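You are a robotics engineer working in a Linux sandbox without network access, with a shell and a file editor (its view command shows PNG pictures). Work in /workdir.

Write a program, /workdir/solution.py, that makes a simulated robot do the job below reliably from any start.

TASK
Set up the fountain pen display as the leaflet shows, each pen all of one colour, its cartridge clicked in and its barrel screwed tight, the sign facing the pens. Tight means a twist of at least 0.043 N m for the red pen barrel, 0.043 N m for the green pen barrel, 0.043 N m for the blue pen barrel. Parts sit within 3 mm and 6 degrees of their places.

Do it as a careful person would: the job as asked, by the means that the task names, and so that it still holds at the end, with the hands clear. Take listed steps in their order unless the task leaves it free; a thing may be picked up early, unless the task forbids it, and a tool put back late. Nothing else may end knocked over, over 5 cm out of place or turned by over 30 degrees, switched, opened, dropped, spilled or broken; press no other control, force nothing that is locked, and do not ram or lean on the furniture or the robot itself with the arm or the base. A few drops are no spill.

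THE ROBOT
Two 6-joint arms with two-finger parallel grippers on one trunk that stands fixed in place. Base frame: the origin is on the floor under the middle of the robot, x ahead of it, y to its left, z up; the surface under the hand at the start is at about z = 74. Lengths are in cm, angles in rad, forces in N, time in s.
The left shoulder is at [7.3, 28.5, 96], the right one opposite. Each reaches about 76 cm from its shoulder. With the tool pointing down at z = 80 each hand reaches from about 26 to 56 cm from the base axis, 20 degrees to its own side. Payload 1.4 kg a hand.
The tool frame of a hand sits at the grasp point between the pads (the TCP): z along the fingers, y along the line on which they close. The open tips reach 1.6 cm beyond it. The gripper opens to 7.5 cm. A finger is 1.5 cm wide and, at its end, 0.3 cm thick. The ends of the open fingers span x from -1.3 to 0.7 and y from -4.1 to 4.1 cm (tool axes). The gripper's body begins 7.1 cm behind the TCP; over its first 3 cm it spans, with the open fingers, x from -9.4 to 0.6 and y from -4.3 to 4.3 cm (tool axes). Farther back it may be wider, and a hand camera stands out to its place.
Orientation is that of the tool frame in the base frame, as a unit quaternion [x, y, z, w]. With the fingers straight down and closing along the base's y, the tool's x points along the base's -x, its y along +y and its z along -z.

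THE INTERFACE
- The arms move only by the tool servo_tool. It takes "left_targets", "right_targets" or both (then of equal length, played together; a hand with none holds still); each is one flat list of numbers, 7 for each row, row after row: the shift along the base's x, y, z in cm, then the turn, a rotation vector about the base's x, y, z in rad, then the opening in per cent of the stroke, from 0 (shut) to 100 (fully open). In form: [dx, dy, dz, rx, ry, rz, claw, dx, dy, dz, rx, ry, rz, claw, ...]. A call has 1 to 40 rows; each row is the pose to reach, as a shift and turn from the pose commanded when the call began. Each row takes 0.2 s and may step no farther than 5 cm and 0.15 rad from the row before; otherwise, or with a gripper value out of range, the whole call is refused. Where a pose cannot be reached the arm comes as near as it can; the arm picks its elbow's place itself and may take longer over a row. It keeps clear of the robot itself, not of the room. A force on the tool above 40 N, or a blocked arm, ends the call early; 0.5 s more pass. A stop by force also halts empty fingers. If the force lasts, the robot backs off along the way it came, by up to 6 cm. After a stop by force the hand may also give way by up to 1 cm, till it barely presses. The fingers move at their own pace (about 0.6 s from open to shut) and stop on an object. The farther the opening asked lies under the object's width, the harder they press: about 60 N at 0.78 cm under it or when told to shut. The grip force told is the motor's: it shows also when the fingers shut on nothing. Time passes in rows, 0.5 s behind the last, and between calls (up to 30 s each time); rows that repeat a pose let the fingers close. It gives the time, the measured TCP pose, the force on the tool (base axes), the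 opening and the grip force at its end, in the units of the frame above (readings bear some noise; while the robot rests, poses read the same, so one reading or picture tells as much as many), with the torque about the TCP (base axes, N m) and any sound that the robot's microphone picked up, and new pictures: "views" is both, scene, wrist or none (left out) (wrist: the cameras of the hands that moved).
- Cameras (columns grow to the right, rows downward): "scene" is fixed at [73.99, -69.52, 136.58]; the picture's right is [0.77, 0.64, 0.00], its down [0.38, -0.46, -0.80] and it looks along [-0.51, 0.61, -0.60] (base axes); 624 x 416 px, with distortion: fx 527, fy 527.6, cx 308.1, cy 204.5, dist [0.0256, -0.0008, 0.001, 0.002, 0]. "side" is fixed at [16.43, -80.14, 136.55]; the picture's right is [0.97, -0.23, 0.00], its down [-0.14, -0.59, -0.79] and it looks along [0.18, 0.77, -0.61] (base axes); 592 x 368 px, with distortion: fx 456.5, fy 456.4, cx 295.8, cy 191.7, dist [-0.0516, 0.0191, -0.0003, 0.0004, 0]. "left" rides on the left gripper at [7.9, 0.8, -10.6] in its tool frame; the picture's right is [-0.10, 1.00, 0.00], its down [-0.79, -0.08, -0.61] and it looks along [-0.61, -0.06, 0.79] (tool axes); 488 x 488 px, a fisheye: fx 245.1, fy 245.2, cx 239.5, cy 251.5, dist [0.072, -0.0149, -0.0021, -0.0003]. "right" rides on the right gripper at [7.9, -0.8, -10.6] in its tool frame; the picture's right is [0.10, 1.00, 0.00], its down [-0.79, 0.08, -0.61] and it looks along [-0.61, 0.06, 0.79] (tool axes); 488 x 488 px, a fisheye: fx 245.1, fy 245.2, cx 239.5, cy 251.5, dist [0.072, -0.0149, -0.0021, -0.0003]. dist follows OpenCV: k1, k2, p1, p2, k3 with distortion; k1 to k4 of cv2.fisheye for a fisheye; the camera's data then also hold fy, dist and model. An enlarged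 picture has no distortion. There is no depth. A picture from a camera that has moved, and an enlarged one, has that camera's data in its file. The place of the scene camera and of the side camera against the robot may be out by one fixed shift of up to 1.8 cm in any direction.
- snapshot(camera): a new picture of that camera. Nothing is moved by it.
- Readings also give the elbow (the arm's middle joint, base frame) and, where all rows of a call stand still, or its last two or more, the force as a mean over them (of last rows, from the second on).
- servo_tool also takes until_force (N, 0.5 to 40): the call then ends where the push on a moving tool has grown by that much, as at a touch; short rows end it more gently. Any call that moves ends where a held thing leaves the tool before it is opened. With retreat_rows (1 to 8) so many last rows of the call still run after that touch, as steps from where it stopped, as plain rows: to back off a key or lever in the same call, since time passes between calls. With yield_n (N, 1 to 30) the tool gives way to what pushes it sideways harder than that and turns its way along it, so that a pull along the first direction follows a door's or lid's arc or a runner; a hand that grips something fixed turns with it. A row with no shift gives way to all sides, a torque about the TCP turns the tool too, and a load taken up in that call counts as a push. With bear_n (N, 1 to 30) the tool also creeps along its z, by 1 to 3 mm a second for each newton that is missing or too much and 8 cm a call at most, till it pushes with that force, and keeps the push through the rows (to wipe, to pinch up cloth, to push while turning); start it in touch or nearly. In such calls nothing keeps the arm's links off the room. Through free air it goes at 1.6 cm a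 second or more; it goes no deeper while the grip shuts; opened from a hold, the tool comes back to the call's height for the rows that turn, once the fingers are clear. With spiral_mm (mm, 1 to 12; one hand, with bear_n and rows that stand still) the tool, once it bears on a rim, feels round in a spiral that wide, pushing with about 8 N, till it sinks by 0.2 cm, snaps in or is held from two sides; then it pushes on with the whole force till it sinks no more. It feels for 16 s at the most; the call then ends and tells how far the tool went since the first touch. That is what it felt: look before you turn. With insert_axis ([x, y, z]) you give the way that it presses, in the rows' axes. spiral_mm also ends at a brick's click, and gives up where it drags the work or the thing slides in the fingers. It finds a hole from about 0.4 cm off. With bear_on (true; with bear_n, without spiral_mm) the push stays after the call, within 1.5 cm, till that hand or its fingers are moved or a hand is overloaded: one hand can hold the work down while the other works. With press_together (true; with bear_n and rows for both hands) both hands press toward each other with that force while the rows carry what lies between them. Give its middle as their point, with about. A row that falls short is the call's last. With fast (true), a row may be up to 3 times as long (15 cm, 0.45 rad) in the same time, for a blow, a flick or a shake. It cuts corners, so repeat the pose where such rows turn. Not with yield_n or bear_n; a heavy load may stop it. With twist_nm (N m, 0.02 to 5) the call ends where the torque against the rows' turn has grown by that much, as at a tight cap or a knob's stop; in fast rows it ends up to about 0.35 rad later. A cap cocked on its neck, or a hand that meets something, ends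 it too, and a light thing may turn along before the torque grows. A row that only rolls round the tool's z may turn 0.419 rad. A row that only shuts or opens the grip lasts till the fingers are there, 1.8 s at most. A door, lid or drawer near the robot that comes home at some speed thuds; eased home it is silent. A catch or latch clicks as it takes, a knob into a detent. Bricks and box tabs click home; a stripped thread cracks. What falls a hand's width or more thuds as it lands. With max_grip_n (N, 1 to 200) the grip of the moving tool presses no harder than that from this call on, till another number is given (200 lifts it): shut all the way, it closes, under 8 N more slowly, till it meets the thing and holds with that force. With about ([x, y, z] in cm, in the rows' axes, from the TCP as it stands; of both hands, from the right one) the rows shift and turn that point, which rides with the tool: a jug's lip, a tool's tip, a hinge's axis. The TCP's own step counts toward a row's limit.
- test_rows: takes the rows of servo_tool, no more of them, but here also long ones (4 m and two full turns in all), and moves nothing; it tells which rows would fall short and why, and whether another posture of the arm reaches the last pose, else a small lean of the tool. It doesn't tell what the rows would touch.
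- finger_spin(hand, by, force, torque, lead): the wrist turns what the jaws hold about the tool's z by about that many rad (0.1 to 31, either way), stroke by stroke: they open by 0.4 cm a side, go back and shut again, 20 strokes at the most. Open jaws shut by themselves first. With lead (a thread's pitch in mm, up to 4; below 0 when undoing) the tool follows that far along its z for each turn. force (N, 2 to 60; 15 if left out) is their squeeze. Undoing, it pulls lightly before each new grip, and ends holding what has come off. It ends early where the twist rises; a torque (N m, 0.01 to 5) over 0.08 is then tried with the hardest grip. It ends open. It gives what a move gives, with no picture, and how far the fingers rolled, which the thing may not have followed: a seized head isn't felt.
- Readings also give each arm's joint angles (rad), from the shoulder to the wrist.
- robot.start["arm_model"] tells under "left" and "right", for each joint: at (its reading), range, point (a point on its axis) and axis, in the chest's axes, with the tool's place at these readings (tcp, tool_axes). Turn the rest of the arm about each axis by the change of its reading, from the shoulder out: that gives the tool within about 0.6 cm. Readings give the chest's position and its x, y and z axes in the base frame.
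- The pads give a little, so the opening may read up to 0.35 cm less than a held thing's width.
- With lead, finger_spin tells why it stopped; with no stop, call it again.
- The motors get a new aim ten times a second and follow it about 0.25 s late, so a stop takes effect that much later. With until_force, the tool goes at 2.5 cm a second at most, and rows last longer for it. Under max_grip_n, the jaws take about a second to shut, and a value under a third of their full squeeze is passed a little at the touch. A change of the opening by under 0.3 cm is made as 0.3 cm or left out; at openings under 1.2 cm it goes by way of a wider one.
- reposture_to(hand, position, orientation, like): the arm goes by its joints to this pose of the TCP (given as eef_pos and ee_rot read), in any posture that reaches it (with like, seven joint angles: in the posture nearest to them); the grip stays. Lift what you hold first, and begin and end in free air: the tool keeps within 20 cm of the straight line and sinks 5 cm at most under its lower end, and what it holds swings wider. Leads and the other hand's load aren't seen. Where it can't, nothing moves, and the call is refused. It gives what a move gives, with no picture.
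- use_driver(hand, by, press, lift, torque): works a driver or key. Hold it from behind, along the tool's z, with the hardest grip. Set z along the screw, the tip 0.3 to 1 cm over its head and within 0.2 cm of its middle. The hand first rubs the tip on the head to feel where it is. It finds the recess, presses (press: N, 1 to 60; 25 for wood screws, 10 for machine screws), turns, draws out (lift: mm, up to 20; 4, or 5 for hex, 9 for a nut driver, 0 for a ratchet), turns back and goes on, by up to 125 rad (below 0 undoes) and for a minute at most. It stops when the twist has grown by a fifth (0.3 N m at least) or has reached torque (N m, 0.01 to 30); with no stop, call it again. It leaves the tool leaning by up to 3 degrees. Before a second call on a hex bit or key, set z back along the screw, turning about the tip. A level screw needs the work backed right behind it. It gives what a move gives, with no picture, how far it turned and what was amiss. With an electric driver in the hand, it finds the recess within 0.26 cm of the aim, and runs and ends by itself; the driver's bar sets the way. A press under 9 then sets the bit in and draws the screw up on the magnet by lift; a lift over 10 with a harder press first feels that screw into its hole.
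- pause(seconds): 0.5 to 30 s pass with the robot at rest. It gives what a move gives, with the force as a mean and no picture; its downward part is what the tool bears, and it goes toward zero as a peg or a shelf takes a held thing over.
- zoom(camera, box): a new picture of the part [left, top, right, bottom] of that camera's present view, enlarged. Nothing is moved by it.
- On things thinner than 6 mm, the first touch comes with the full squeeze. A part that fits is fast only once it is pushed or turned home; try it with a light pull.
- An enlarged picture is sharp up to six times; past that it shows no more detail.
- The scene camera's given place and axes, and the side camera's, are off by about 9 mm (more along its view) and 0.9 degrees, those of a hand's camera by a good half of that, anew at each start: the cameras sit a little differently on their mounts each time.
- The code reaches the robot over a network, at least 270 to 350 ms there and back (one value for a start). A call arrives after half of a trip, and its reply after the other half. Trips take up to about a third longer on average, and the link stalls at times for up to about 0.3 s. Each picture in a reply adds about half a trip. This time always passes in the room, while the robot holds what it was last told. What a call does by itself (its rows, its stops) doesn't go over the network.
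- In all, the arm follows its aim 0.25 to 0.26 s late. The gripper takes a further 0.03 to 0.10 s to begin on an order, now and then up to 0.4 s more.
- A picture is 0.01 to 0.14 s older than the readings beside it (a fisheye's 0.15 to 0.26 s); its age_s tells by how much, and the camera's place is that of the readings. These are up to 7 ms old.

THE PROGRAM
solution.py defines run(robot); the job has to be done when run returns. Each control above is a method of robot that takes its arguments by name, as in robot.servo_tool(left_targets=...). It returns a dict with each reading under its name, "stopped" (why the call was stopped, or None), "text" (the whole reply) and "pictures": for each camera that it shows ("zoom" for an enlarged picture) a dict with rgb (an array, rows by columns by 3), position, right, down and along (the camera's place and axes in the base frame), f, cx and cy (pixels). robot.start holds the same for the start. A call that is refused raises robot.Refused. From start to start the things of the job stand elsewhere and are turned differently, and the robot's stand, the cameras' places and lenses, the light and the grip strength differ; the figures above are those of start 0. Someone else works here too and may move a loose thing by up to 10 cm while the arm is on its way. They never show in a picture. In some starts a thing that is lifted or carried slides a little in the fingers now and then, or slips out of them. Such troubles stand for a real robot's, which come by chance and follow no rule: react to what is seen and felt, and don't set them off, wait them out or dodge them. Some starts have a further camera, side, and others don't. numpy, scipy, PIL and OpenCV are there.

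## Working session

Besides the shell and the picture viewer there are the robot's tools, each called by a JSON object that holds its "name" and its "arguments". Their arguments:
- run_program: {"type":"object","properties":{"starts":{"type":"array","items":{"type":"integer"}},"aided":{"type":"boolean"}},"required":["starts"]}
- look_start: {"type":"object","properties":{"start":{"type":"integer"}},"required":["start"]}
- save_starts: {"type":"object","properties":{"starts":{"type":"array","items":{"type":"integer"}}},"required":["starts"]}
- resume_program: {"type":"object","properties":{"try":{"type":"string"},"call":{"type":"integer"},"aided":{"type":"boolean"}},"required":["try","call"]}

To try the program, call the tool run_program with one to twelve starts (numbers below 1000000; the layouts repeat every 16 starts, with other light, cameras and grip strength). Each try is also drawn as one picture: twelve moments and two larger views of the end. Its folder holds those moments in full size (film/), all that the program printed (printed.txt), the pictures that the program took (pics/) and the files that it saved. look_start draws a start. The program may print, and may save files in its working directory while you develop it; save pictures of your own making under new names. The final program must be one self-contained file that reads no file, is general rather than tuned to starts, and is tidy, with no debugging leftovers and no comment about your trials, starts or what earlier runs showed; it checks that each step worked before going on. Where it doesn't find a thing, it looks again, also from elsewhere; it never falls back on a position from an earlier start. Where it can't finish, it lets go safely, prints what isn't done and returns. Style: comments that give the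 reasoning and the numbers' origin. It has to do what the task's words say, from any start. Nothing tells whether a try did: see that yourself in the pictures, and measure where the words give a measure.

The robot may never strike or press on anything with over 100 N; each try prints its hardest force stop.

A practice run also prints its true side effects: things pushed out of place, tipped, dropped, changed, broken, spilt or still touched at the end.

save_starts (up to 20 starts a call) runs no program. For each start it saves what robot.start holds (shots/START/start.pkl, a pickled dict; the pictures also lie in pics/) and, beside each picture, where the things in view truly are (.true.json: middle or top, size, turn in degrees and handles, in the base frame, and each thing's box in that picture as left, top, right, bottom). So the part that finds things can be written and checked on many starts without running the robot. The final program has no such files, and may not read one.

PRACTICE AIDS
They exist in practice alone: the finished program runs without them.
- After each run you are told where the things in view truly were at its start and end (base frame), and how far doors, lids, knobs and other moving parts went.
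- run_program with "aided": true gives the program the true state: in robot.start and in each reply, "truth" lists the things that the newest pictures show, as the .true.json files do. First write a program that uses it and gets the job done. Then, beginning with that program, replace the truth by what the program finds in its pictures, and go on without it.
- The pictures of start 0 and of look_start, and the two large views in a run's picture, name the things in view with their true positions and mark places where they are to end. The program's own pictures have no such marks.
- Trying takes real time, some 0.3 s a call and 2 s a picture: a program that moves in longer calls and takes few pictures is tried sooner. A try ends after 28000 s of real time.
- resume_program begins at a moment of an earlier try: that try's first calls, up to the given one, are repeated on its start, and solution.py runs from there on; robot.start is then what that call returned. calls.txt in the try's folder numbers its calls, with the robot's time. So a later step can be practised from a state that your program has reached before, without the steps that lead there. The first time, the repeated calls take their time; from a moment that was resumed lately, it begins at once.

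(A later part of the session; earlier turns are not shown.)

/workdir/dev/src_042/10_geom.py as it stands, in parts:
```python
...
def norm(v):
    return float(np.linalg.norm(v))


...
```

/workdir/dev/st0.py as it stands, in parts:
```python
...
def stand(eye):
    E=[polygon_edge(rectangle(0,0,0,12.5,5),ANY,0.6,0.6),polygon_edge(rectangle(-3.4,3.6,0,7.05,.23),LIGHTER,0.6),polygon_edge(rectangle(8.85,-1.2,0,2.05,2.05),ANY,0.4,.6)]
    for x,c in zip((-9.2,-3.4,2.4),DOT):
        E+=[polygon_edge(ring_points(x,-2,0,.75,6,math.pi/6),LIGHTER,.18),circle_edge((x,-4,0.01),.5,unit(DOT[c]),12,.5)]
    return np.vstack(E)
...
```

{"name": "run_program", "arguments": {"starts": [224,225,226,227,228,229,230,231,232,233,234,235], "aided": false}}

```text
start 224: the program ran to its end; ended at 1534 s after 688 calls; force stops 0; side effects: none; picture: runs/042_start224/film.png
truly, at the start (base frame, cm): wooden pen stand middle [44.3, -6.9, 76.0], turned 69.0 degrees; red nib unit middle [27.9, 26.2, 74.7], turned 131.0 degrees; green nib unit middle [21.9, -2.6, 74.7], turned -111.0 degrees; blue nib unit middle [50.8, 26.6, 74.7], turned -18.0 degrees; header sign middle [43.5, 25.0, 80.6], turned -101.0 degrees; square ink bottle middle [30.3, -7.1, 76.8], turned -156.0 degrees; red ink cartridge middle [29.9, -40.4, 76.9], turned -88.0 degrees; red pen barrel middle [35.7, -35.0, 80.2], turned -88.0 degrees; green ink cartridge middle [29.6, -30.0, 76.9], turned -88.0 degrees; green pen barrel middle [35.6, -29.8, 80.2], turned -88.0 degrees; blue ink cartridge middle [29.7, -35.2, 76.9], turned -88.0 degrees; blue pen barrel middle [35.9, -40.2, 80.2], turned -88.0 degrees; barrel holder middle [32.7, -35.1, 75.8], turned -88.0 degrees; nib holder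 middle [39.9, 25.7, 75.9], turned -101.0 degrees; fountain pen leaflet middle [68.9, -10.6, 87.3], turned -87.0 degrees
truly, at the end (base frame, cm): wooden pen stand middle [44.3, -6.9, 76.0], turned 69.0 degrees; red nib unit middle [42.8, -16.2, 77.8], turned -174.0 degrees; green nib unit middle [44.9, -10.8, 77.8], turned 66.0 degrees; blue nib unit middle [47.0, -5.4, 77.8], turned -172.0 degrees; header sign middle [39.8, -8.8, 80.6], turned 69.0 degrees; square ink bottle middle [48.5, 0.9, 79.6], turned 159.0 degrees; red pen barrel middle [42.8, -16.2, 84.0], turned 19.0 degrees; green pen barrel middle [44.9, -10.8, 84.0], turned 5.0 degrees; blue pen barrel middle [47.0, -5.4, 84.0], turned 38.0 degrees; barrel holder middle [32.7, -35.1, 75.8], turned -88.0 degrees; nib holder middle [39.9, 25.7, 75.9], turned -101.0 degrees
Trouble: the left hand does not get to where it aims.
The display is set up.

start 225: the program ran to its end; ended at 1710 s after 818 calls; force stops 0; side effects: none; picture: runs/042_start225/film.png
truly, at the start (base frame, cm): wooden pen stand middle [48.4, -2.3, 76.0], turned -171.0 degrees; red nib unit middle [51.0, 33.9, 74.7], turned -141.0 degrees; green nib unit middle [41.9, 18.3, 74.7], turned -32.0 degrees; blue nib unit middle [63.5, 15.2, 74.7], turned -118.0 degrees; header sign middle [55.9, 19.5, 80.6], turned -86.0 degrees; square ink bottle middle [64.3, -37.7, 76.8], turned -3.0 degrees; red ink cartridge middle [42.2, -32.0, 76.9], turned -119.0 degrees; red pen barrel middle [49.9, -30.4, 80.2], turned -119.0 degrees; green ink cartridge middle [47.2, -22.9, 76.9], turned -119.0 degrees; green pen barrel middle [52.4, -25.8, 80.2], turned -119.0 degrees; blue ink cartridge middle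 [44.7, -27.5, 76.9], turned -119.0 degrees; blue pen barrel middle [47.4, -34.9, 80.2], turned -119.0 degrees; barrel holder middle [47.3, -28.9, 75.8], turned -119.0 degrees; nib holder middle [52.3, 19.3, 75.9], turned -86.0 degrees
truly, at the end (base frame, cm): wooden pen stand middle [48.4, -2.3, 76.0], turned -171.0 degrees; red nib unit middle [57.1, 1.1, 77.8], turned -114.0 degrees; green nib unit middle [51.4, 0.2, 77.8], turned -54.0 degrees; blue nib unit middle [45.7, -0.7, 77.8], turned 5.0 degrees; header sign middle [52.3, -5.4, 80.5], turned -171.0 degrees; square ink bottle middle [39.6, -2.5, 79.6], turned 9.0 degrees; red pen barrel middle [57.1, 1.1, 84.0], turned -68.0 degrees; green pen barrel middle [51.4, 0.2, 84.0], turned -22.0 degrees; blue pen barrel middle [45.7, -0.7, 84.0], turned 20.0 degrees
Trouble: the blue nib unit is not where it was.
Trouble: the right arm has no room.
The display is set up.

start 226: the program ran to its end; ended at 1936 s after 959 calls; force stops 0; side effects: none; picture: runs/042_start226/film.png
truly, at the start (base frame, cm): wooden pen stand middle [58.4, 11.3, 76.0], turned 96.0 degrees; red nib unit middle [39.8, 36.9, 74.7], turned -75.0 degrees; green nib unit middle [55.5, 46.2, 74.7], turned 168.0 degrees; blue nib unit middle [41.8, 48.8, 74.7], turned 130.0 degrees; header sign middle [52.4, 40.4, 80.6], turned -85.0 degrees; square ink bottle middle [59.9, -16.3, 76.8], turned 174.0 degrees; red ink cartridge middle [41.8, -18.8, 76.9], turned -101.0 degrees; red pen barrel middle [48.6, -14.8, 80.2], turned -101.0 degrees; green ink cartridge middle [43.7, -8.6, 76.9], turned -101.0 degrees; green pen barrel middle [49.6, -9.7, 80.2], turned -101.0 degrees; blue ink cartridge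 middle [42.7, -13.7, 76.9], turned -101.0 degrees; blue pen barrel middle [47.7, -20.0, 80.2], turned -101.0 degrees; nib holder middle [48.7, 40.0, 75.9], turned -85.0 degrees; barrel holder middle [45.7, -14.3, 75.8], turned -101.0 degrees
truly, at the end (base frame, cm): wooden pen stand middle [58.4, 11.3, 76.0], turned 96.0 degrees; red nib unit middle [61.3, 2.3, 77.8], turned -88.0 degrees; green nib unit middle [60.7, 8.1, 77.8], turned -88.0 degrees; blue nib unit middle [60.1, 13.9, 77.8], turned -29.0 degrees; header sign middle [55.2, 7.6, 80.5], turned 96.0 degrees; square ink bottle middle [58.7, 20.2, 79.6], turned -85.0 degrees; red ink cartridge middle [61.3, 2.3, 81.7], turned -59.0 degrees; red pen barrel middle [61.3, 2.3, 84.0], turned -105.0 degrees; green ink cartridge middle [60.7, 8.1, 81.7], turned -44.0 degrees; green pen barrel middle [60.7, 8.1, 84.0], turned -60.0 degrees; blue ink cartridge middle [60.1, 13.9, 81.7], turned -51.0 degrees; blue pen barrel middle [60.1, 13.9, 84.0], turned -61.0 degrees; nib holder middle [49.0, 37.2, 75.9], turned -86.0 degrees
Trouble: the right hand does not get to where it aims.
Trouble: the bottle does not go into its place.
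The display is set up.

start 227: the program ran to its end; ended at 1681 s after 826 calls; force stops 0; side effects: none; picture: runs/042_start227/film.png
truly, at the start (base frame, cm): wooden pen stand middle [46.5, -5.0, 76.0], turned -90.0 degrees; red nib unit middle [54.2, 4.8, 74.7], turned 160.0 degrees; green nib unit middle [38.4, -9.4, 74.7], turned 2.0 degrees; blue nib unit middle [45.5, 20.1, 74.7], turned -29.0 degrees; header sign middle [37.8, 25.3, 80.6], turned -61.0 degrees; square ink bottle middle [31.3, -22.6, 76.8], turned -129.0 degrees; red ink cartridge middle [46.7, -39.9, 76.9], turned -109.0 degrees; red pen barrel middle [54.0, -36.9, 80.2], turned -109.0 degrees; green ink cartridge middle [50.1, -30.1, 76.9], turned -109.0 degrees; green pen barrel middle [55.7, -32.0, 80.2], turned -109.0 degrees; blue ink cartridge middle [48.4, -35.0, 76.9], turned -109.0 degrees; blue pen barrel middle [52.3, -41.8, 80.2], turned -109.0 degrees; nib holder middle [34.6, 23.5, 75.9], turned -61.0 degrees; barrel holder middle [51.2, -36.0, 75.8], turned -109.0 degrees
truly, at the end (base frame, cm): wooden pen stand middle [46.5, -5.0, 76.0], turned -90.0 degrees; red nib unit middle [44.5, 4.2, 77.8], turned -155.0 degrees; green nib unit middle [44.5, -1.6, 77.8], turned -35.0 degrees; blue nib unit middle [44.5, -7.4, 77.8], turned -94.0 degrees; header sign middle [50.1, -1.6, 80.5], turned -90.0 degrees; square ink bottle middle [45.2, -13.8, 79.6], turned 180.0 degrees; red ink cartridge middle [44.5, 4.2, 81.7], turned -51.0 degrees; red pen barrel middle [44.5, 4.2, 84.0], turned 9.0 degrees; green ink cartridge middle [44.5, -1.6, 81.7], turned -65.0 degrees; green pen barrel middle [44.5, -1.6, 84.0], turned -34.0 degrees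; blue ink cartridge middle [44.5, -7.4, 81.7], turned -68.0 degrees; blue pen barrel middle [44.5, -7.4, 84.0], turned 9.0 degrees; nib holder middle [34.6, 23.5, 75.9], turned -61.0 degrees
Trouble: the red nib unit is not where it was.
The display is set up.

start 228: the program ran to its end; ended at 1603 s after 811 calls; force stops 0; side effects: none; picture: runs/042_start228/film.png
truly, at the start (base frame, cm): wooden pen stand middle [53.5, -2.1, 76.0], turned 103.0 degrees; red nib unit middle [46.0, 15.9, 74.7], turned 162.0 degrees; green nib unit middle [40.2, -1.4, 74.7], turned 71.0 degrees; blue nib unit middle [59.0, 22.6, 74.7], turned 149.0 degrees; header sign middle [45.4, 27.5, 80.6], turned -93.0 degrees; square ink bottle middle [59.1, -20.0, 76.8], turned -41.0 degrees; red ink cartridge middle [41.4, -31.2, 76.9], turned -97.0 degrees; red pen barrel middle [48.0, -26.8, 80.2], turned -97.0 degrees; green ink cartridge middle [42.7, -20.9, 76.9], turned -97.0 degrees; green pen barrel middle [48.7, -21.6, 80.2], turned -97.0 degrees; blue ink cartridge middle [42.1, -26.0, 76.9], turned -97.0 degrees; blue pen barrel middle [47.4, -32.0, 80.2], turned -97.0 degrees; barrel holder middle [45.0, -26.4, 75.8], turned -97.0 degrees; nib holder middle [41.7, 27.7, 75.9], turned -93.0 degrees
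truly, at the end (base frame, cm): wooden pen stand middle [53.5, -2.1, 76.0], turned 103.0 degrees; red nib unit middle [57.5, -10.6, 77.8], turned -141.0 degrees; green nib unit middle [56.2, -5.0, 77.8], turned 39.0 degrees; blue nib unit middle [54.9, 0.7, 77.8], turned 98.0 degrees; header sign middle [50.8, -6.2, 80.5], turned 103.0 degrees; square ink bottle middle [52.6, 6.8, 79.6], turned -77.0 degrees; red ink cartridge middle [57.5, -10.6, 81.7], turned -6.0 degrees; red pen barrel middle [57.5, -10.6, 84.0], turned 2.0 degrees; green ink cartridge middle [56.2, -5.0, 81.7], turned 9.0 degrees; green pen barrel middle [56.2, -5.0, 84.0], turned -4.0 degrees; blue ink cartridge middle [54.9, 0.7, 81.7], turned -7.0 degrees; blue pen barrel middle [54.9, 0.7, 84.0], turned -51.0 degrees; nib holder middle [41.7, 27.7, 75.9], turned -93.0 degrees
Trouble: the blue barrel rests on the cartridge.
The display is set up.

start 229: the program ran to its end; ended at 1856 s after 930 calls; force stops 0; side effects: none; picture: runs/042_start229/film.png
truly, at the start (base frame, cm): wooden pen stand middle [50.9, -1.2, 76.0], turned -99.0 degrees; red nib unit middle [44.5, 19.3, 74.7], turned 95.0 degrees; green nib unit middle [32.0, 27.4, 74.7], turned -146.0 degrees; blue nib unit middle [38.1, 12.9, 74.7], turned 129.0 degrees; header sign middle [48.5, 30.0, 80.6], turned -85.0 degrees; square ink bottle middle [31.1, -20.7, 76.8], turned 110.0 degrees; red ink cartridge middle [43.0, -35.7, 76.9], turned -98.0 degrees; red pen barrel middle [49.7, -31.5, 80.2], turned -98.0 degrees; green ink cartridge middle [44.5, -25.4, 76.9], turned -98.0 degrees; green pen barrel middle [50.4, -26.3, 80.2], turned -98.0 degrees; blue ink cartridge middle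 [43.7, -30.6, 76.9], turned -98.0 degrees; blue pen barrel middle [48.9, -36.6, 80.2], turned -98.0 degrees; nib holder middle [44.8, 29.6, 75.9], turned -85.0 degrees; barrel holder middle [46.7, -31.0, 75.8], turned -98.0 degrees
truly, at the end (base frame, cm): wooden pen stand middle [50.9, -1.2, 76.0], turned -99.0 degrees; red nib unit middle [50.4, 8.2, 77.8], turned 78.0 degrees; green nib unit middle [49.5, 2.4, 77.8], turned -163.0 degrees; blue nib unit middle [48.6, -3.3, 77.8], turned -103.0 degrees; header sign middle [55.0, 1.6, 80.5], turned -99.0 degrees; square ink bottle middle [48.3, -9.7, 79.6], turned 80.0 degrees; red ink cartridge middle [50.4, 8.2, 81.7], turned 1.0 degrees; red pen barrel middle [50.4, 8.2, 84.0], turned 17.0 degrees; green ink cartridge middle [49.5, 2.4, 81.7], turned 15.0 degrees; green pen barrel middle [49.5, 2.4, 84.0], turned 14.0 degrees; blue ink cartridge middle [48.6, -3.3, 81.7], turned -57.0 degrees; blue pen barrel middle [48.6, -3.3, 84.0], turned 33.0 degrees; nib holder middle [44.8, 29.6, 75.9], turned -85.0 degrees
Trouble: the red barrel rests on the cartridge.
Trouble: the red barrel rests on the cartridge.
The display is set up.

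start 230: the program ran to its end; ended at 1919 s after 942 calls; force stops 0; side effects: none; picture: runs/042_start230/film.png
truly, at the start (base frame, cm): wooden pen stand middle [54.3, -4.4, 76.0], turned 101.0 degrees; red nib unit middle [44.1, 15.7, 74.7], turned -155.0 degrees; green nib unit middle [48.0, 33.8, 74.7], turned 88.0 degrees; blue nib unit middle [54.3, 20.1, 74.7], turned -165.0 degrees; header sign middle [65.0, 21.9, 80.6], turned -72.0 degrees; square ink bottle middle [40.3, -17.0, 76.8], turned -165.0 degrees; red ink cartridge middle [43.1, -37.9, 76.9], turned -100.0 degrees; red pen barrel middle [49.8, -33.7, 80.2], turned -100.0 degrees; green ink cartridge middle [44.8, -27.6, 76.9], turned -100.0 degrees; green pen barrel middle [50.7, -28.6, 80.2], turned -100.0 degrees; blue ink cartridge middle [43.9, -32.7, 76.9], turned -100.0 degrees; blue pen barrel middle [49.0, -38.9, 80.2], turned -100.0 degrees; barrel holder middle [46.9, -33.2, 75.8], turned -100.0 degrees; nib holder middle [61.5, 20.8, 75.9], turned -72.0 degrees
truly, at the end (base frame, cm): wooden pen stand middle [54.3, -4.4, 76.0], turned 101.0 degrees; red nib unit middle [58.0, -13.0, 77.8], turned 38.0 degrees; green nib unit middle [56.9, -7.4, 77.8], turned 38.0 degrees; blue nib unit middle [55.7, -1.7, 77.8], turned 38.0 degrees; header sign middle [51.4, -8.4, 80.5], turned 102.0 degrees; square ink bottle middle [53.6, 4.5, 79.6], turned -169.0 degrees; red pen barrel middle [58.0, -13.0, 84.0], turned 9.0 degrees; green ink cartridge middle [56.9, -7.4, 81.7], turned 5.0 degrees; green pen barrel middle [56.9, -7.4, 84.0], turned 7.0 degrees; blue pen barrel middle [55.7, -1.7, 84.0], turned -68.0 degrees; barrel holder middle [46.9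, -33.2, 75.8], turned -100.0 degrees
Trouble: the right arm did not get there: stopped in row 7 (right hand): the held thing left the tool; the commanded pose is now the measured one.
Trouble: the sign does not sit right.
The display is set up.

start 231: the program ran to its end; ended at 1709 s after 852 calls; force stops 0; side effects: none; picture: runs/042_start231/film.png
truly, at the start (base frame, cm): wooden pen stand middle [56.1, 2.4, 76.0], turned -171.0 degrees; red nib unit middle [49.5, 30.7, 74.7], turned 94.0 degrees; green nib unit middle [49.7, -8.9, 74.7], turned -176.0 degrees; blue nib unit middle [54.2, 31.9, 74.7], turned 140.0 degrees; header sign middle [65.3, 24.0, 80.6], turned -83.0 degrees; square ink bottle middle [42.6, -19.7, 76.8], turned -27.0 degrees; red ink cartridge middle [49.0, -38.5, 76.9], turned -90.0 degrees; red pen barrel middle [55.0, -33.2, 80.2], turned -90.0 degrees; green ink cartridge middle [49.0, -28.1, 76.9], turned -90.0 degrees; green pen barrel middle [55.0, -28.0, 80.2], turned -90.0 degrees; blue ink cartridge middle [49.0, -33.3, 76.9], turned -90.0 degrees; blue pen barrel middle [55.0, -38.4, 80.2], turned -90.0 degrees; barrel holder middle [52.0, -33.2, 75.8], turned -90.0 degrees; nib holder middle [61.7, 23.5, 75.9], turned -83.0 degrees
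truly, at the end (base frame, cm): wooden pen stand middle [56.1, 2.4, 76.0], turned -171.0 degrees; red nib unit middle [64.9, 5.8, 77.8], turned -56.0 degrees; green nib unit middle [59.2, 4.9, 77.8], turned 4.0 degrees; blue nib unit middle [53.5, 4.1, 77.8], turned -115.0 degrees; header sign middle [60.1, -0.6, 80.5], turned -172.0 degrees; square ink bottle middle [47.2, 2.3, 79.6], turned 9.0 degrees; red pen barrel middle [64.9, 5.8, 84.0], turned -58.0 degrees; green ink cartridge middle [59.2, 4.9, 81.7], turned 19.0 degrees; green pen barrel middle [59.2, 4.9, 84.0], turned 19.0 degrees; blue pen barrel middle [53.5, 4.1, 84.0], turned 33.0 degrees
The display is set up.

start 232: the program ran to its end; ended at 1691 s after 836 calls; force stops 0; side effects: none; picture: runs/042_start232/film.png
truly, at the start (base frame, cm): wooden pen stand middle [55.7, -0.2, 76.0], turned -96.0 degrees; red nib unit middle [63.5, 25.5, 74.7], turned 3.0 degrees; green nib unit middle [35.8, 14.6, 74.7], turned 95.0 degrees; blue nib unit middle [44.3, 11.7, 74.7], turned 93.0 degrees; header sign middle [50.5, 32.4, 80.6], turned -61.0 degrees; square ink bottle middle [42.8, -0.5, 76.8], turned 24.0 degrees; red ink cartridge middle [35.3, -28.3, 76.9], turned -106.0 degrees; red pen barrel middle [42.5, -25.0, 80.2], turned -106.0 degrees; green ink cartridge middle [38.2, -18.3, 76.9], turned -106.0 degrees; green pen barrel middle [44.0, -20.0, 80.2], turned -106.0 degrees; blue ink cartridge middle [36.7, -23.3, 76.9], turned -106.0 degrees; blue pen barrel middle [41.0, -30.0, 80.2], turned -106.0 degrees; barrel holder middle [39.6, -24.2, 75.8], turned -106.0 degrees; nib holder middle [47.3, 30.6, 75.9], turned -61.0 degrees
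truly, at the end (base frame, cm): wooden pen stand middle [55.7, -0.2, 76.0], turned -96.0 degrees; red nib unit middle [54.6, 9.2, 77.8], turned 141.0 degrees; green nib unit middle [54.0, 3.4, 77.8], turned 141.0 degrees; blue nib unit middle [53.5, -2.4, 77.8], turned -39.0 degrees; header sign middle [59.6, 2.8, 80.5], turned -96.0 degrees; square ink bottle middle [53.7, -8.9, 79.6], turned 84.0 degrees; red ink cartridge middle [54.6, 9.2, 81.7], turned 4.0 degrees; red pen barrel middle [54.6, 9.2, 84.0], turned 7.0 degrees; green ink cartridge middle [54.0, 3.4, 81.7], turned -84.0 degrees; green pen barrel middle [54.0, 3.4, 84.0], turned 4.0 degrees; blue ink cartridge middle [53.5, -2.4, 81.7], turned -7.0 degrees; blue pen barrel middle [53.5, -2.4, 84.0], turned 37.0 degrees; barrel holder middle [39.6, -24.2, 75.8], turned -106.0 degrees
Trouble: the green nib unit is not where it was.
Trouble: the blue barrel does not go into its place.
Trouble: the red barrel rests on the cartridge.
The display is set up.

start 233: the program ran to its end; ended at 1598 s after 773 calls; force stops 0; side effects: none; picture: runs/042_start233/film.png
truly, at the start (base frame, cm): wooden pen stand middle [45.4, -8.0, 76.0], turned -27.0 degrees; red nib unit middle [26.3, -5.6, 74.7], turned 48.0 degrees; green nib unit middle [62.3, 27.2, 74.7], turned 99.0 degrees; blue nib unit middle [35.5, 20.0, 74.7], turned 8.0 degrees; header sign middle [55.0, 24.3, 80.6], turned -91.0 degrees; square ink bottle middle [32.1, -25.8, 76.8], turned -20.0 degrees; red ink cartridge middle [44.2, -39.2, 76.9], turned -106.0 degrees; red pen barrel middle [51.4, -35.8, 80.2], turned -106.0 degrees; green ink cartridge middle [47.0, -29.2, 76.9], turned -106.0 degrees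; green pen barrel middle [52.8, -30.8, 80.2], turned -106.0 degrees; blue ink cartridge middle [45.6, -34.2, 76.9], turned -106.0 degrees; blue pen barrel middle [50.0, -40.8, 80.2], turned -106.0 degrees; barrel holder middle [48.5, -35.0, 75.8], turned -106.0 degrees; nib holder middle [51.3, 24.4, 75.9], turned -91.0 degrees
truly, at the end (base frame, cm): wooden pen stand middle [45.4, -8.0, 76.0], turned -27.0 degrees; red nib unit middle [36.3, -5.6, 77.8], turned -91.0 degrees; green nib unit middle [41.4, -8.3, 77.8], turned -31.0 degrees; blue nib unit middle [46.6, -10.9, 77.8], turned 90.0 degrees; header sign middle [44.0, -3.3, 80.5], turned -27.0 degrees; square ink bottle middle [52.7, -13.1, 79.6], turned -117.0 degrees; red ink cartridge middle [36.3, -5.6, 81.7], turned -60.0 degrees; red pen barrel middle [36.3, -5.6, 84.0], turned 31.0 degrees; green ink cartridge middle [41.4, -8.3, 81.7], turned -62.0 degrees; green pen barrel middle [41.4, -8.3, 84.0], turned 28.0 degrees; blue ink cartridge middle [46.6, -10.9, 81.7], turned -73.0 degrees; blue pen barrel middle [46.6, -10.9, 84.0], turned 15.0 degrees
Trouble: the green nib unit is not where it was.
The display is set up.

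start 234: the program ran to its end; ended at 1721 s after 890 calls; force stops 0; side effects: none; picture: runs/042_start234/film.png
truly, at the start (base frame, cm): wooden pen stand middle [50.2, 14.0, 76.0], turned 92.0 degrees; red nib unit middle [58.3, 24.0, 74.7], turned 177.0 degrees; green nib unit middle [37.8, 11.9, 74.7], turned -105.0 degrees; blue nib unit middle [42.5, 20.3, 74.7], turned -172.0 degrees; header sign middle [48.5, 40.6, 80.6], turned -66.0 degrees; square ink bottle middle [68.3, -22.9, 76.8], turned -130.0 degrees; red ink cartridge middle [41.8, -21.4, 76.9], turned -109.0 degrees; red pen barrel middle [49.1, -18.4, 80.2], turned -109.0 degrees; green ink cartridge middle [45.1, -11.6, 76.9], turned -109.0 degrees; green pen barrel middle [50.8, -13.5, 80.2], turned -109.0 degrees; blue ink cartridge middle [43.4, -16.5, 76.9], turned -109.0 degrees; blue pen barrel middle [47.5, -23.4, 80.2], turned -109.0 degrees; nib holder middle [45.2, 39.1, 75.9], turned -66.0 degrees; barrel holder middle [46.3, -17.5, 75.8], turned -109.0 degrees
truly, at the end (base frame, cm): wooden pen stand middle [52.3, 6.6, 76.0], turned 90.0 degrees; red nib unit middle [54.3, -2.6, 77.8], turned -94.0 degrees; green nib unit middle [54.3, 3.2, 77.8], turned -155.0 degrees; blue nib unit middle [54.4, 9.0, 77.8], turned 25.0 degrees; header sign middle [48.9, 3.3, 80.6], turned 90.0 degrees; square ink bottle middle [53.6, 15.5, 79.6], turned -90.0 degrees; red pen barrel middle [54.3, -2.6, 84.0], turned -63.0 degrees; green pen barrel middle [54.3, 3.2, 84.0], turned -18.0 degrees; blue pen barrel middle [54.4, 9.0, 84.0], turned -17.0 degrees; nib holder middle [45.2, 39.1, 75.9], turned -65.0 degrees
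Trouble: seen from near, the red nib unit needs another grip.
The display is set up.

start 235: the program ran to its end; ended at 1861 s after 924 calls; force stops 0; side effects: none; picture: runs/042_start235/film.png
truly, at the start (base frame, cm): wooden pen stand middle [42.3, -8.8, 76.0], turned -105.0 degrees; red nib unit middle [63.2, 4.0, 74.7], turned -133.0 degrees; green nib unit middle [61.8, 20.2, 74.7], turned -68.0 degrees; blue nib unit middle [41.3, 26.5, 74.7], turned 172.0 degrees; header sign middle [54.2, 16.5, 80.6], turned -90.0 degrees; square ink bottle middle [40.2, -32.1, 76.8], turned -153.0 degrees; red ink cartridge middle [48.5, -40.7, 76.9], turned -111.0 degrees; red pen barrel middle [55.9, -37.9, 80.2], turned -111.0 degrees; green ink cartridge middle [52.2, -30.9, 76.9], turned -111.0 degrees; green pen barrel middle [57.8, -33.1, 80.2], turned -111.0 degrees; blue ink cartridge middle [50.3, -35.8, 76.9], turned -111.0 degrees; blue pen barrel middle [54.1, -42.8, 80.2], turned -111.0 degrees; nib holder middle [50.5, 16.5, 75.9], turned -90.0 degrees; barrel holder middle [53.1, -36.9, 75.8], turned -111.0 degrees
truly, at the end (base frame, cm): wooden pen stand middle [42.3, -8.8, 76.0], turned -105.0 degrees; red nib unit middle [42.8, 0.7, 77.8], turned 131.0 degrees; green nib unit middle [41.3, -5.0, 77.8], turned 11.0 degrees; blue nib unit middle [39.8, -10.6, 77.8], turned 11.0 degrees; header sign middle [46.7, -6.4, 80.5], turned -105.0 degrees; square ink bottle middle [38.8, -16.9, 79.6], turned -105.0 degrees; red pen barrel middle [42.8, 0.7, 84.0], turned -23.0 degrees; green pen barrel middle [41.3, -5.0, 84.0], turned -66.0 degrees; blue pen barrel middle [39.8, -10.6, 84.0], turned -22.0 degrees
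Trouble: the right arm did not get there: stopped in row 9 (left hand): the held thing left the tool; the commanded pose is now the measured one.
Trouble: the left hand shut to 0.00 cm on the green nib unit.
Trouble: the left hand shut to 0.00 cm on the green nib unit.
Trouble: the blue nib unit is not where it was.
The display is set up.
```

```bash
cd /workdir && cmp solution.py dev/final_042.py && echo same && ls runs/042_start230 runs/042_start230/film && cat runs/042_start230/printed.txt && tail -3 runs/042_start230/calls.txt | cut -c1-300
```

```text
same
runs/042_start230:
calls.txt
film
film.png
pics
printed.txt
solution.py

runs/042_start230/film:
00_0s.png
01_46s.png
02_109s.png
03_187s.png
04_301s.png
05_485s.png
06_745s.png
07_923s.png
08_1140s.png
09_1407s.png
10_1737s.png
11_1919s.png
Trouble: the right arm did not get there: stopped in row 7 (right hand): the held thing left the tool; the commanded pose is now the measured one.
Trouble: the sign does not sit right.
The display is set up.
940 1910.0 s zoom
941 1910.6 s zoom
942 1918.9 s servo_tool
```

View /workdir/runs/042_start230/film.png

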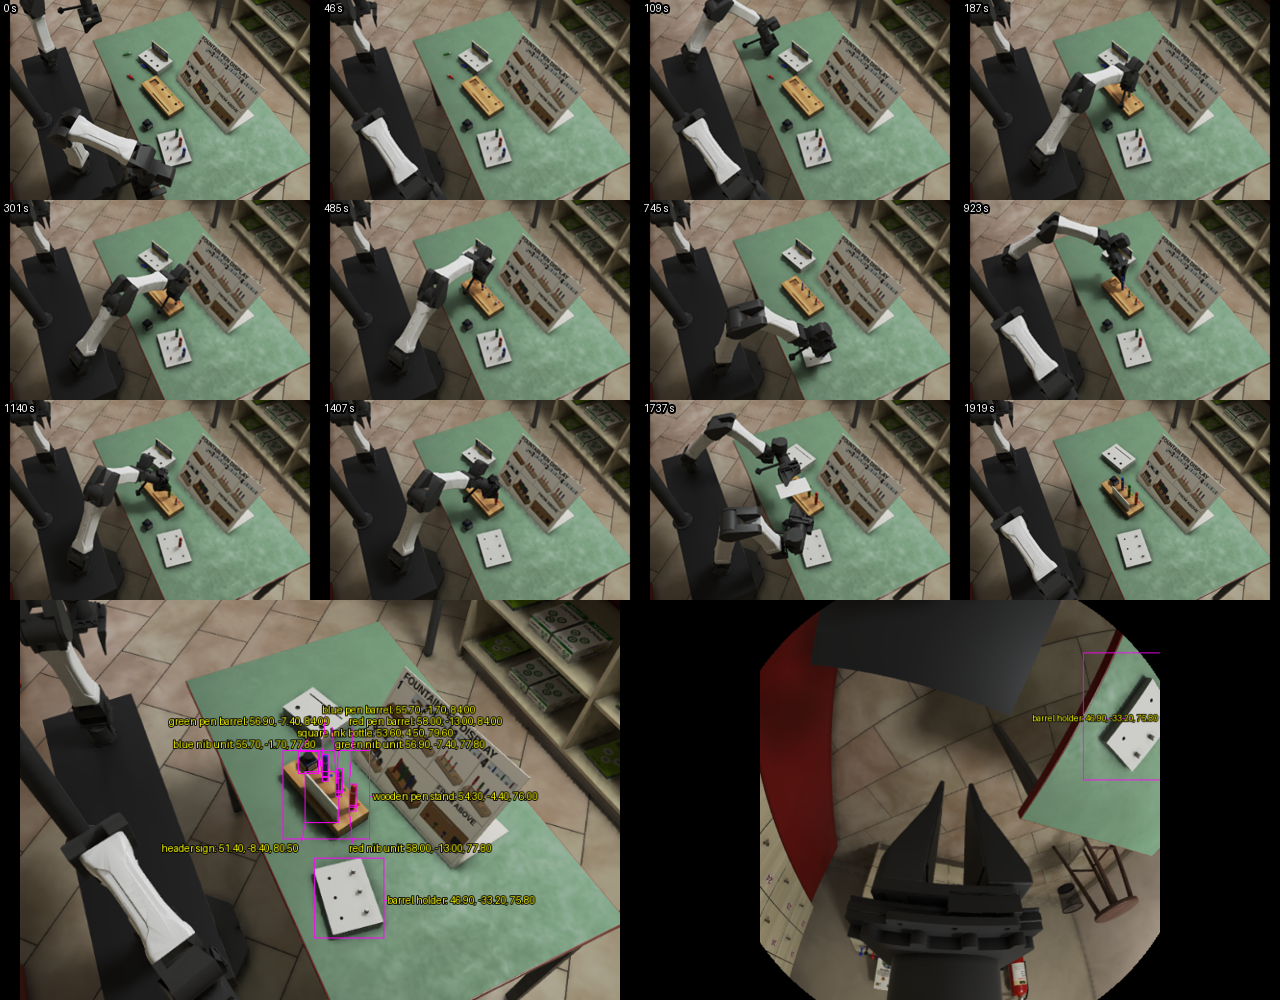

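```bash
cd /workdir && cat > dev/chk.py <<'E'
import numpy as np, sys
# start: stand(x,y,yaw), red, green, blue (x,y,nib z,barrel z), sign (x,y,z,yaw), bottle (x,y,z,yaw)
def check(D):
    for s,(st,r,g,b,sg,bo) in D.items():
        a=np.radians(st[2]); R=np.array([[np.cos(a),np.sin(a)],[-np.sin(a),np.cos(a)]])
        e=lambda p,w: 10*np.linalg.norm(R@(np.array(p[:2])-st[:2])-w)
        print(s,'mm off: pens %.1f %.1f %.1f sign %.1f bottle %.1f'%(e(r,(-9.2,-2)),e(g,(-3.4,-2)),e(b,(2.4,-2)),e(sg,(-3.4,3.6)),e(bo,(8.85,-1.2))),
              '| sign turn %d bottle turn %d'%((sg[2]-st[2]+180)%360-180,(bo[2]-st[2]+45)%90-45))
D={224:((44.3,-6.9,69),(42.8,-16.2),(44.9,-10.8),(47,-5.4),(39.8,-8.8,69),(48.5,.9,159)),
225:((48.4,-2.3,-171),(57.1,1.1),(51.4,.2),(45.7,-.7),(52.3,-5.4,-171),(39.6,-2.5,9)),
226:((58.4,11.3,96),(61.3,2.3),(60.7,8.1),(60.1,13.9),(55.2,7.6,96),(58.7,20.2,-85)),
227:((46.5,-5,-90),(44.5,4.2),(44.5,-1.6),(44.5,-7.4),(50.1,-1.6,-90),(45.2,-13.8,180)),
228:((53.5,-2.1,103),(57.5,-10.6),(56.2,-5),(54.9,.7),(50.8,-6.2,103),(52.6,6.8,-77)),
229:((50.9,-1.2,-99),(50.4,8.2),(49.5,2.4),(48.6,-3.3),(55,1.6,-99),(48.3,-9.7,80)),
230:((54.3,-4.4,101),(58,-13),(56.9,-7.4),(55.7,-1.7),(51.4,-8.4,102),(53.6,4.5,-169)),
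231:((56.1,2.4,-171),(64.9,5.8),(59.2,4.9),(53.5,4.1),(60.1,-.6,-172),(47.2,2.3,9)),
232:((55.7,-.2,-96),(54.6,9.2),(54,3.4),(53.5,-2.4),(59.6,2.8,-96),(53.7,-8.9,84)),
233:((45.4,-8,-27),(36.3,-5.6),(41.4,-8.3),(46.6,-10.9),(44,-3.3,-27),(52.7,-13.1,-117)),
234:((52.3,6.6,90),(54.3,-2.6),(54.3,3.2),(54.4,9),(48.9,3.3,90),(53.6,15.5,-90)),
235:((42.3,-8.8,-105),(42.8,.7),(41.3,-5),(39.8,-10.6),(46.7,-6.4,-105),(38.8,-16.9,-105))}
if __name__=='__main__': check(D)
E
python dev/chk.py; for s in 230 235 234; do echo == $s; cut -c1-200 runs/042_start$s/calls.txt | grep -v -E "s (zoom|snapshot|servo_tool|test_rows)$" | head -20; done
```

```text
224 mm off: pens 0.7 0.5 0.4 sign 0.8 bottle 1.0 | sign turn 0 bottle turn 0
225 mm off: pens 0.8 0.5 0.2 sign 0.8 bottle 1.3 | sign turn 0 bottle turn 0
226 mm off: pens 0.8 0.5 0.4 sign 0.6 bottle 0.4 | sign turn 0 bottle turn -1
227 mm off: pens 0.0 0.0 0.0 sign 0.0 bottle 1.1 | sign turn 0 bottle turn 0
228 mm off: pens 0.2 0.4 0.1 sign 0.5 bottle 0.8 | sign turn 0 bottle turn 0
229 mm off: pens 0.4 0.8 0.7 sign 0.1 bottle 0.6 | sign turn 0 bottle turn -1
230 mm off: pens 0.5 0.5 1.1 sign 0.3 bottle 1.9 | sign turn 1 bottle turn 0
231 mm off: pens 0.3 0.6 1.3 sign 0.8 bottle 1.0 | sign turn -1 bottle turn 0
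232 mm off: pens 0.8 0.7 0.5 sign 0.4 bottle 1.2 | sign turn 0 bottle turn 0
233 mm off: pens 0.1 0.9 0.4 sign 0.5 bottle 0.4 | sign turn 0 bottle turn 0
234 mm off: pens 0.0 0.0 1.0 sign 2.2 bottle 1.1 | sign turn 0 bottle turn 0
235 mm off: pens 1.1 0.5 0.5 sign 0.6 bottle 1.5 | sign turn 0 bottle turn 0
== 230
158 311.3 s pause
163 323.5 s reposture_to
525 1008.5 s reposture_to
636 1300.3 s reposture_to
733 1545.6 s reposture_to
880 1825.6 s pause
== 235
66 150.8 s pause
69 155.5 s pause
75 172.6 s reposture_to
170 354.0 s pause
189 388.8 s pause
194 401.2 s reposture_to
274 555.6 s pause
596 1146.5 s reposture_to
694 1404.2 s reposture_to
795 1670.2 s reposture_to
== 234
46 108.2 s pause
518 958.3 s reposture_to
620 1227.6 s reposture_to
726 1494.4 s reposture_to
```

View /workdir/runs/042_start235/film.png

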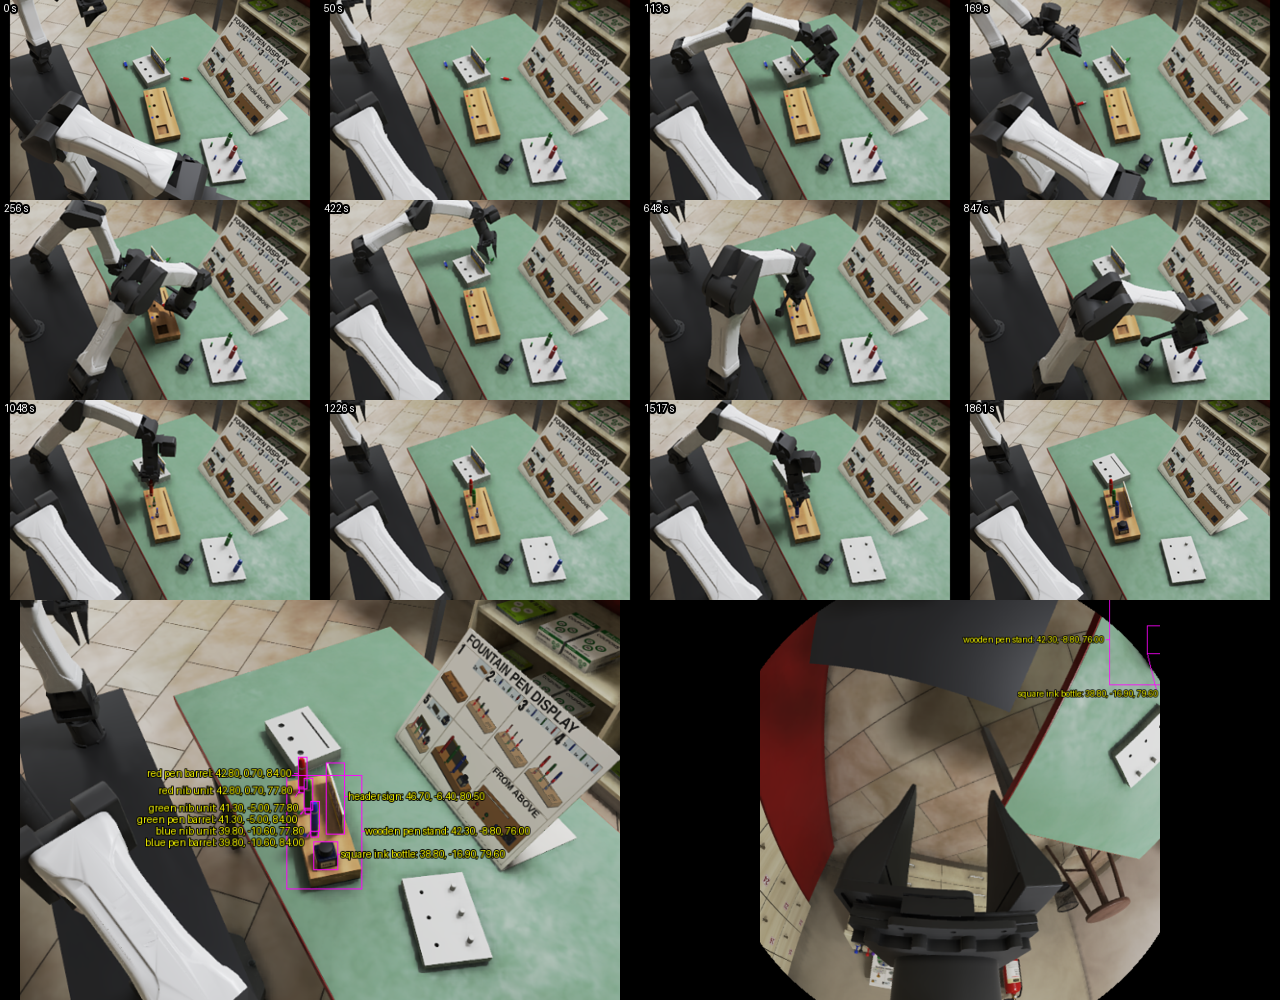

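```bash
cd /workdir && ls -l --time-style=full-iso runs/042_start*/film.png runs/042_start224/solution.py | cut -c24-
```

```text
t 1353190 1970-01-01 00:00:00.000000000 +0000 runs/042_start224/film.png
t  157513 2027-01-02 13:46:27.800876751 +0000 runs/042_start224/solution.py
t 1456307 1970-01-01 00:00:00.000000000 +0000 runs/042_start225/film.png
t 1211045 1970-01-01 00:00:00.000000000 +0000 runs/042_start226/film.png
t 1454150 1970-01-01 00:00:00.000000000 +0000 runs/042_start227/film.png
t 1408759 1970-01-01 00:00:00.000000000 +0000 runs/042_start228/film.png
t 1367831 1970-01-01 00:00:00.000000000 +0000 runs/042_start229/film.png
t 1440607 1970-01-01 00:00:00.000000000 +0000 runs/042_start230/film.png
t 1508633 1970-01-01 00:00:00.000000000 +0000 runs/042_start231/film.png
t 1414340 1970-01-01 00:00:00.000000000 +0000 runs/042_start232/film.png
t 1149142 1970-01-01 00:00:00.000000000 +0000 runs/042_start233/film.png
t 1403598 1970-01-01 00:00:00.000000000 +0000 runs/042_start234/film.png
t 1567629 1970-01-01 00:00:00.000000000 +0000 runs/042_start235/film.png
```

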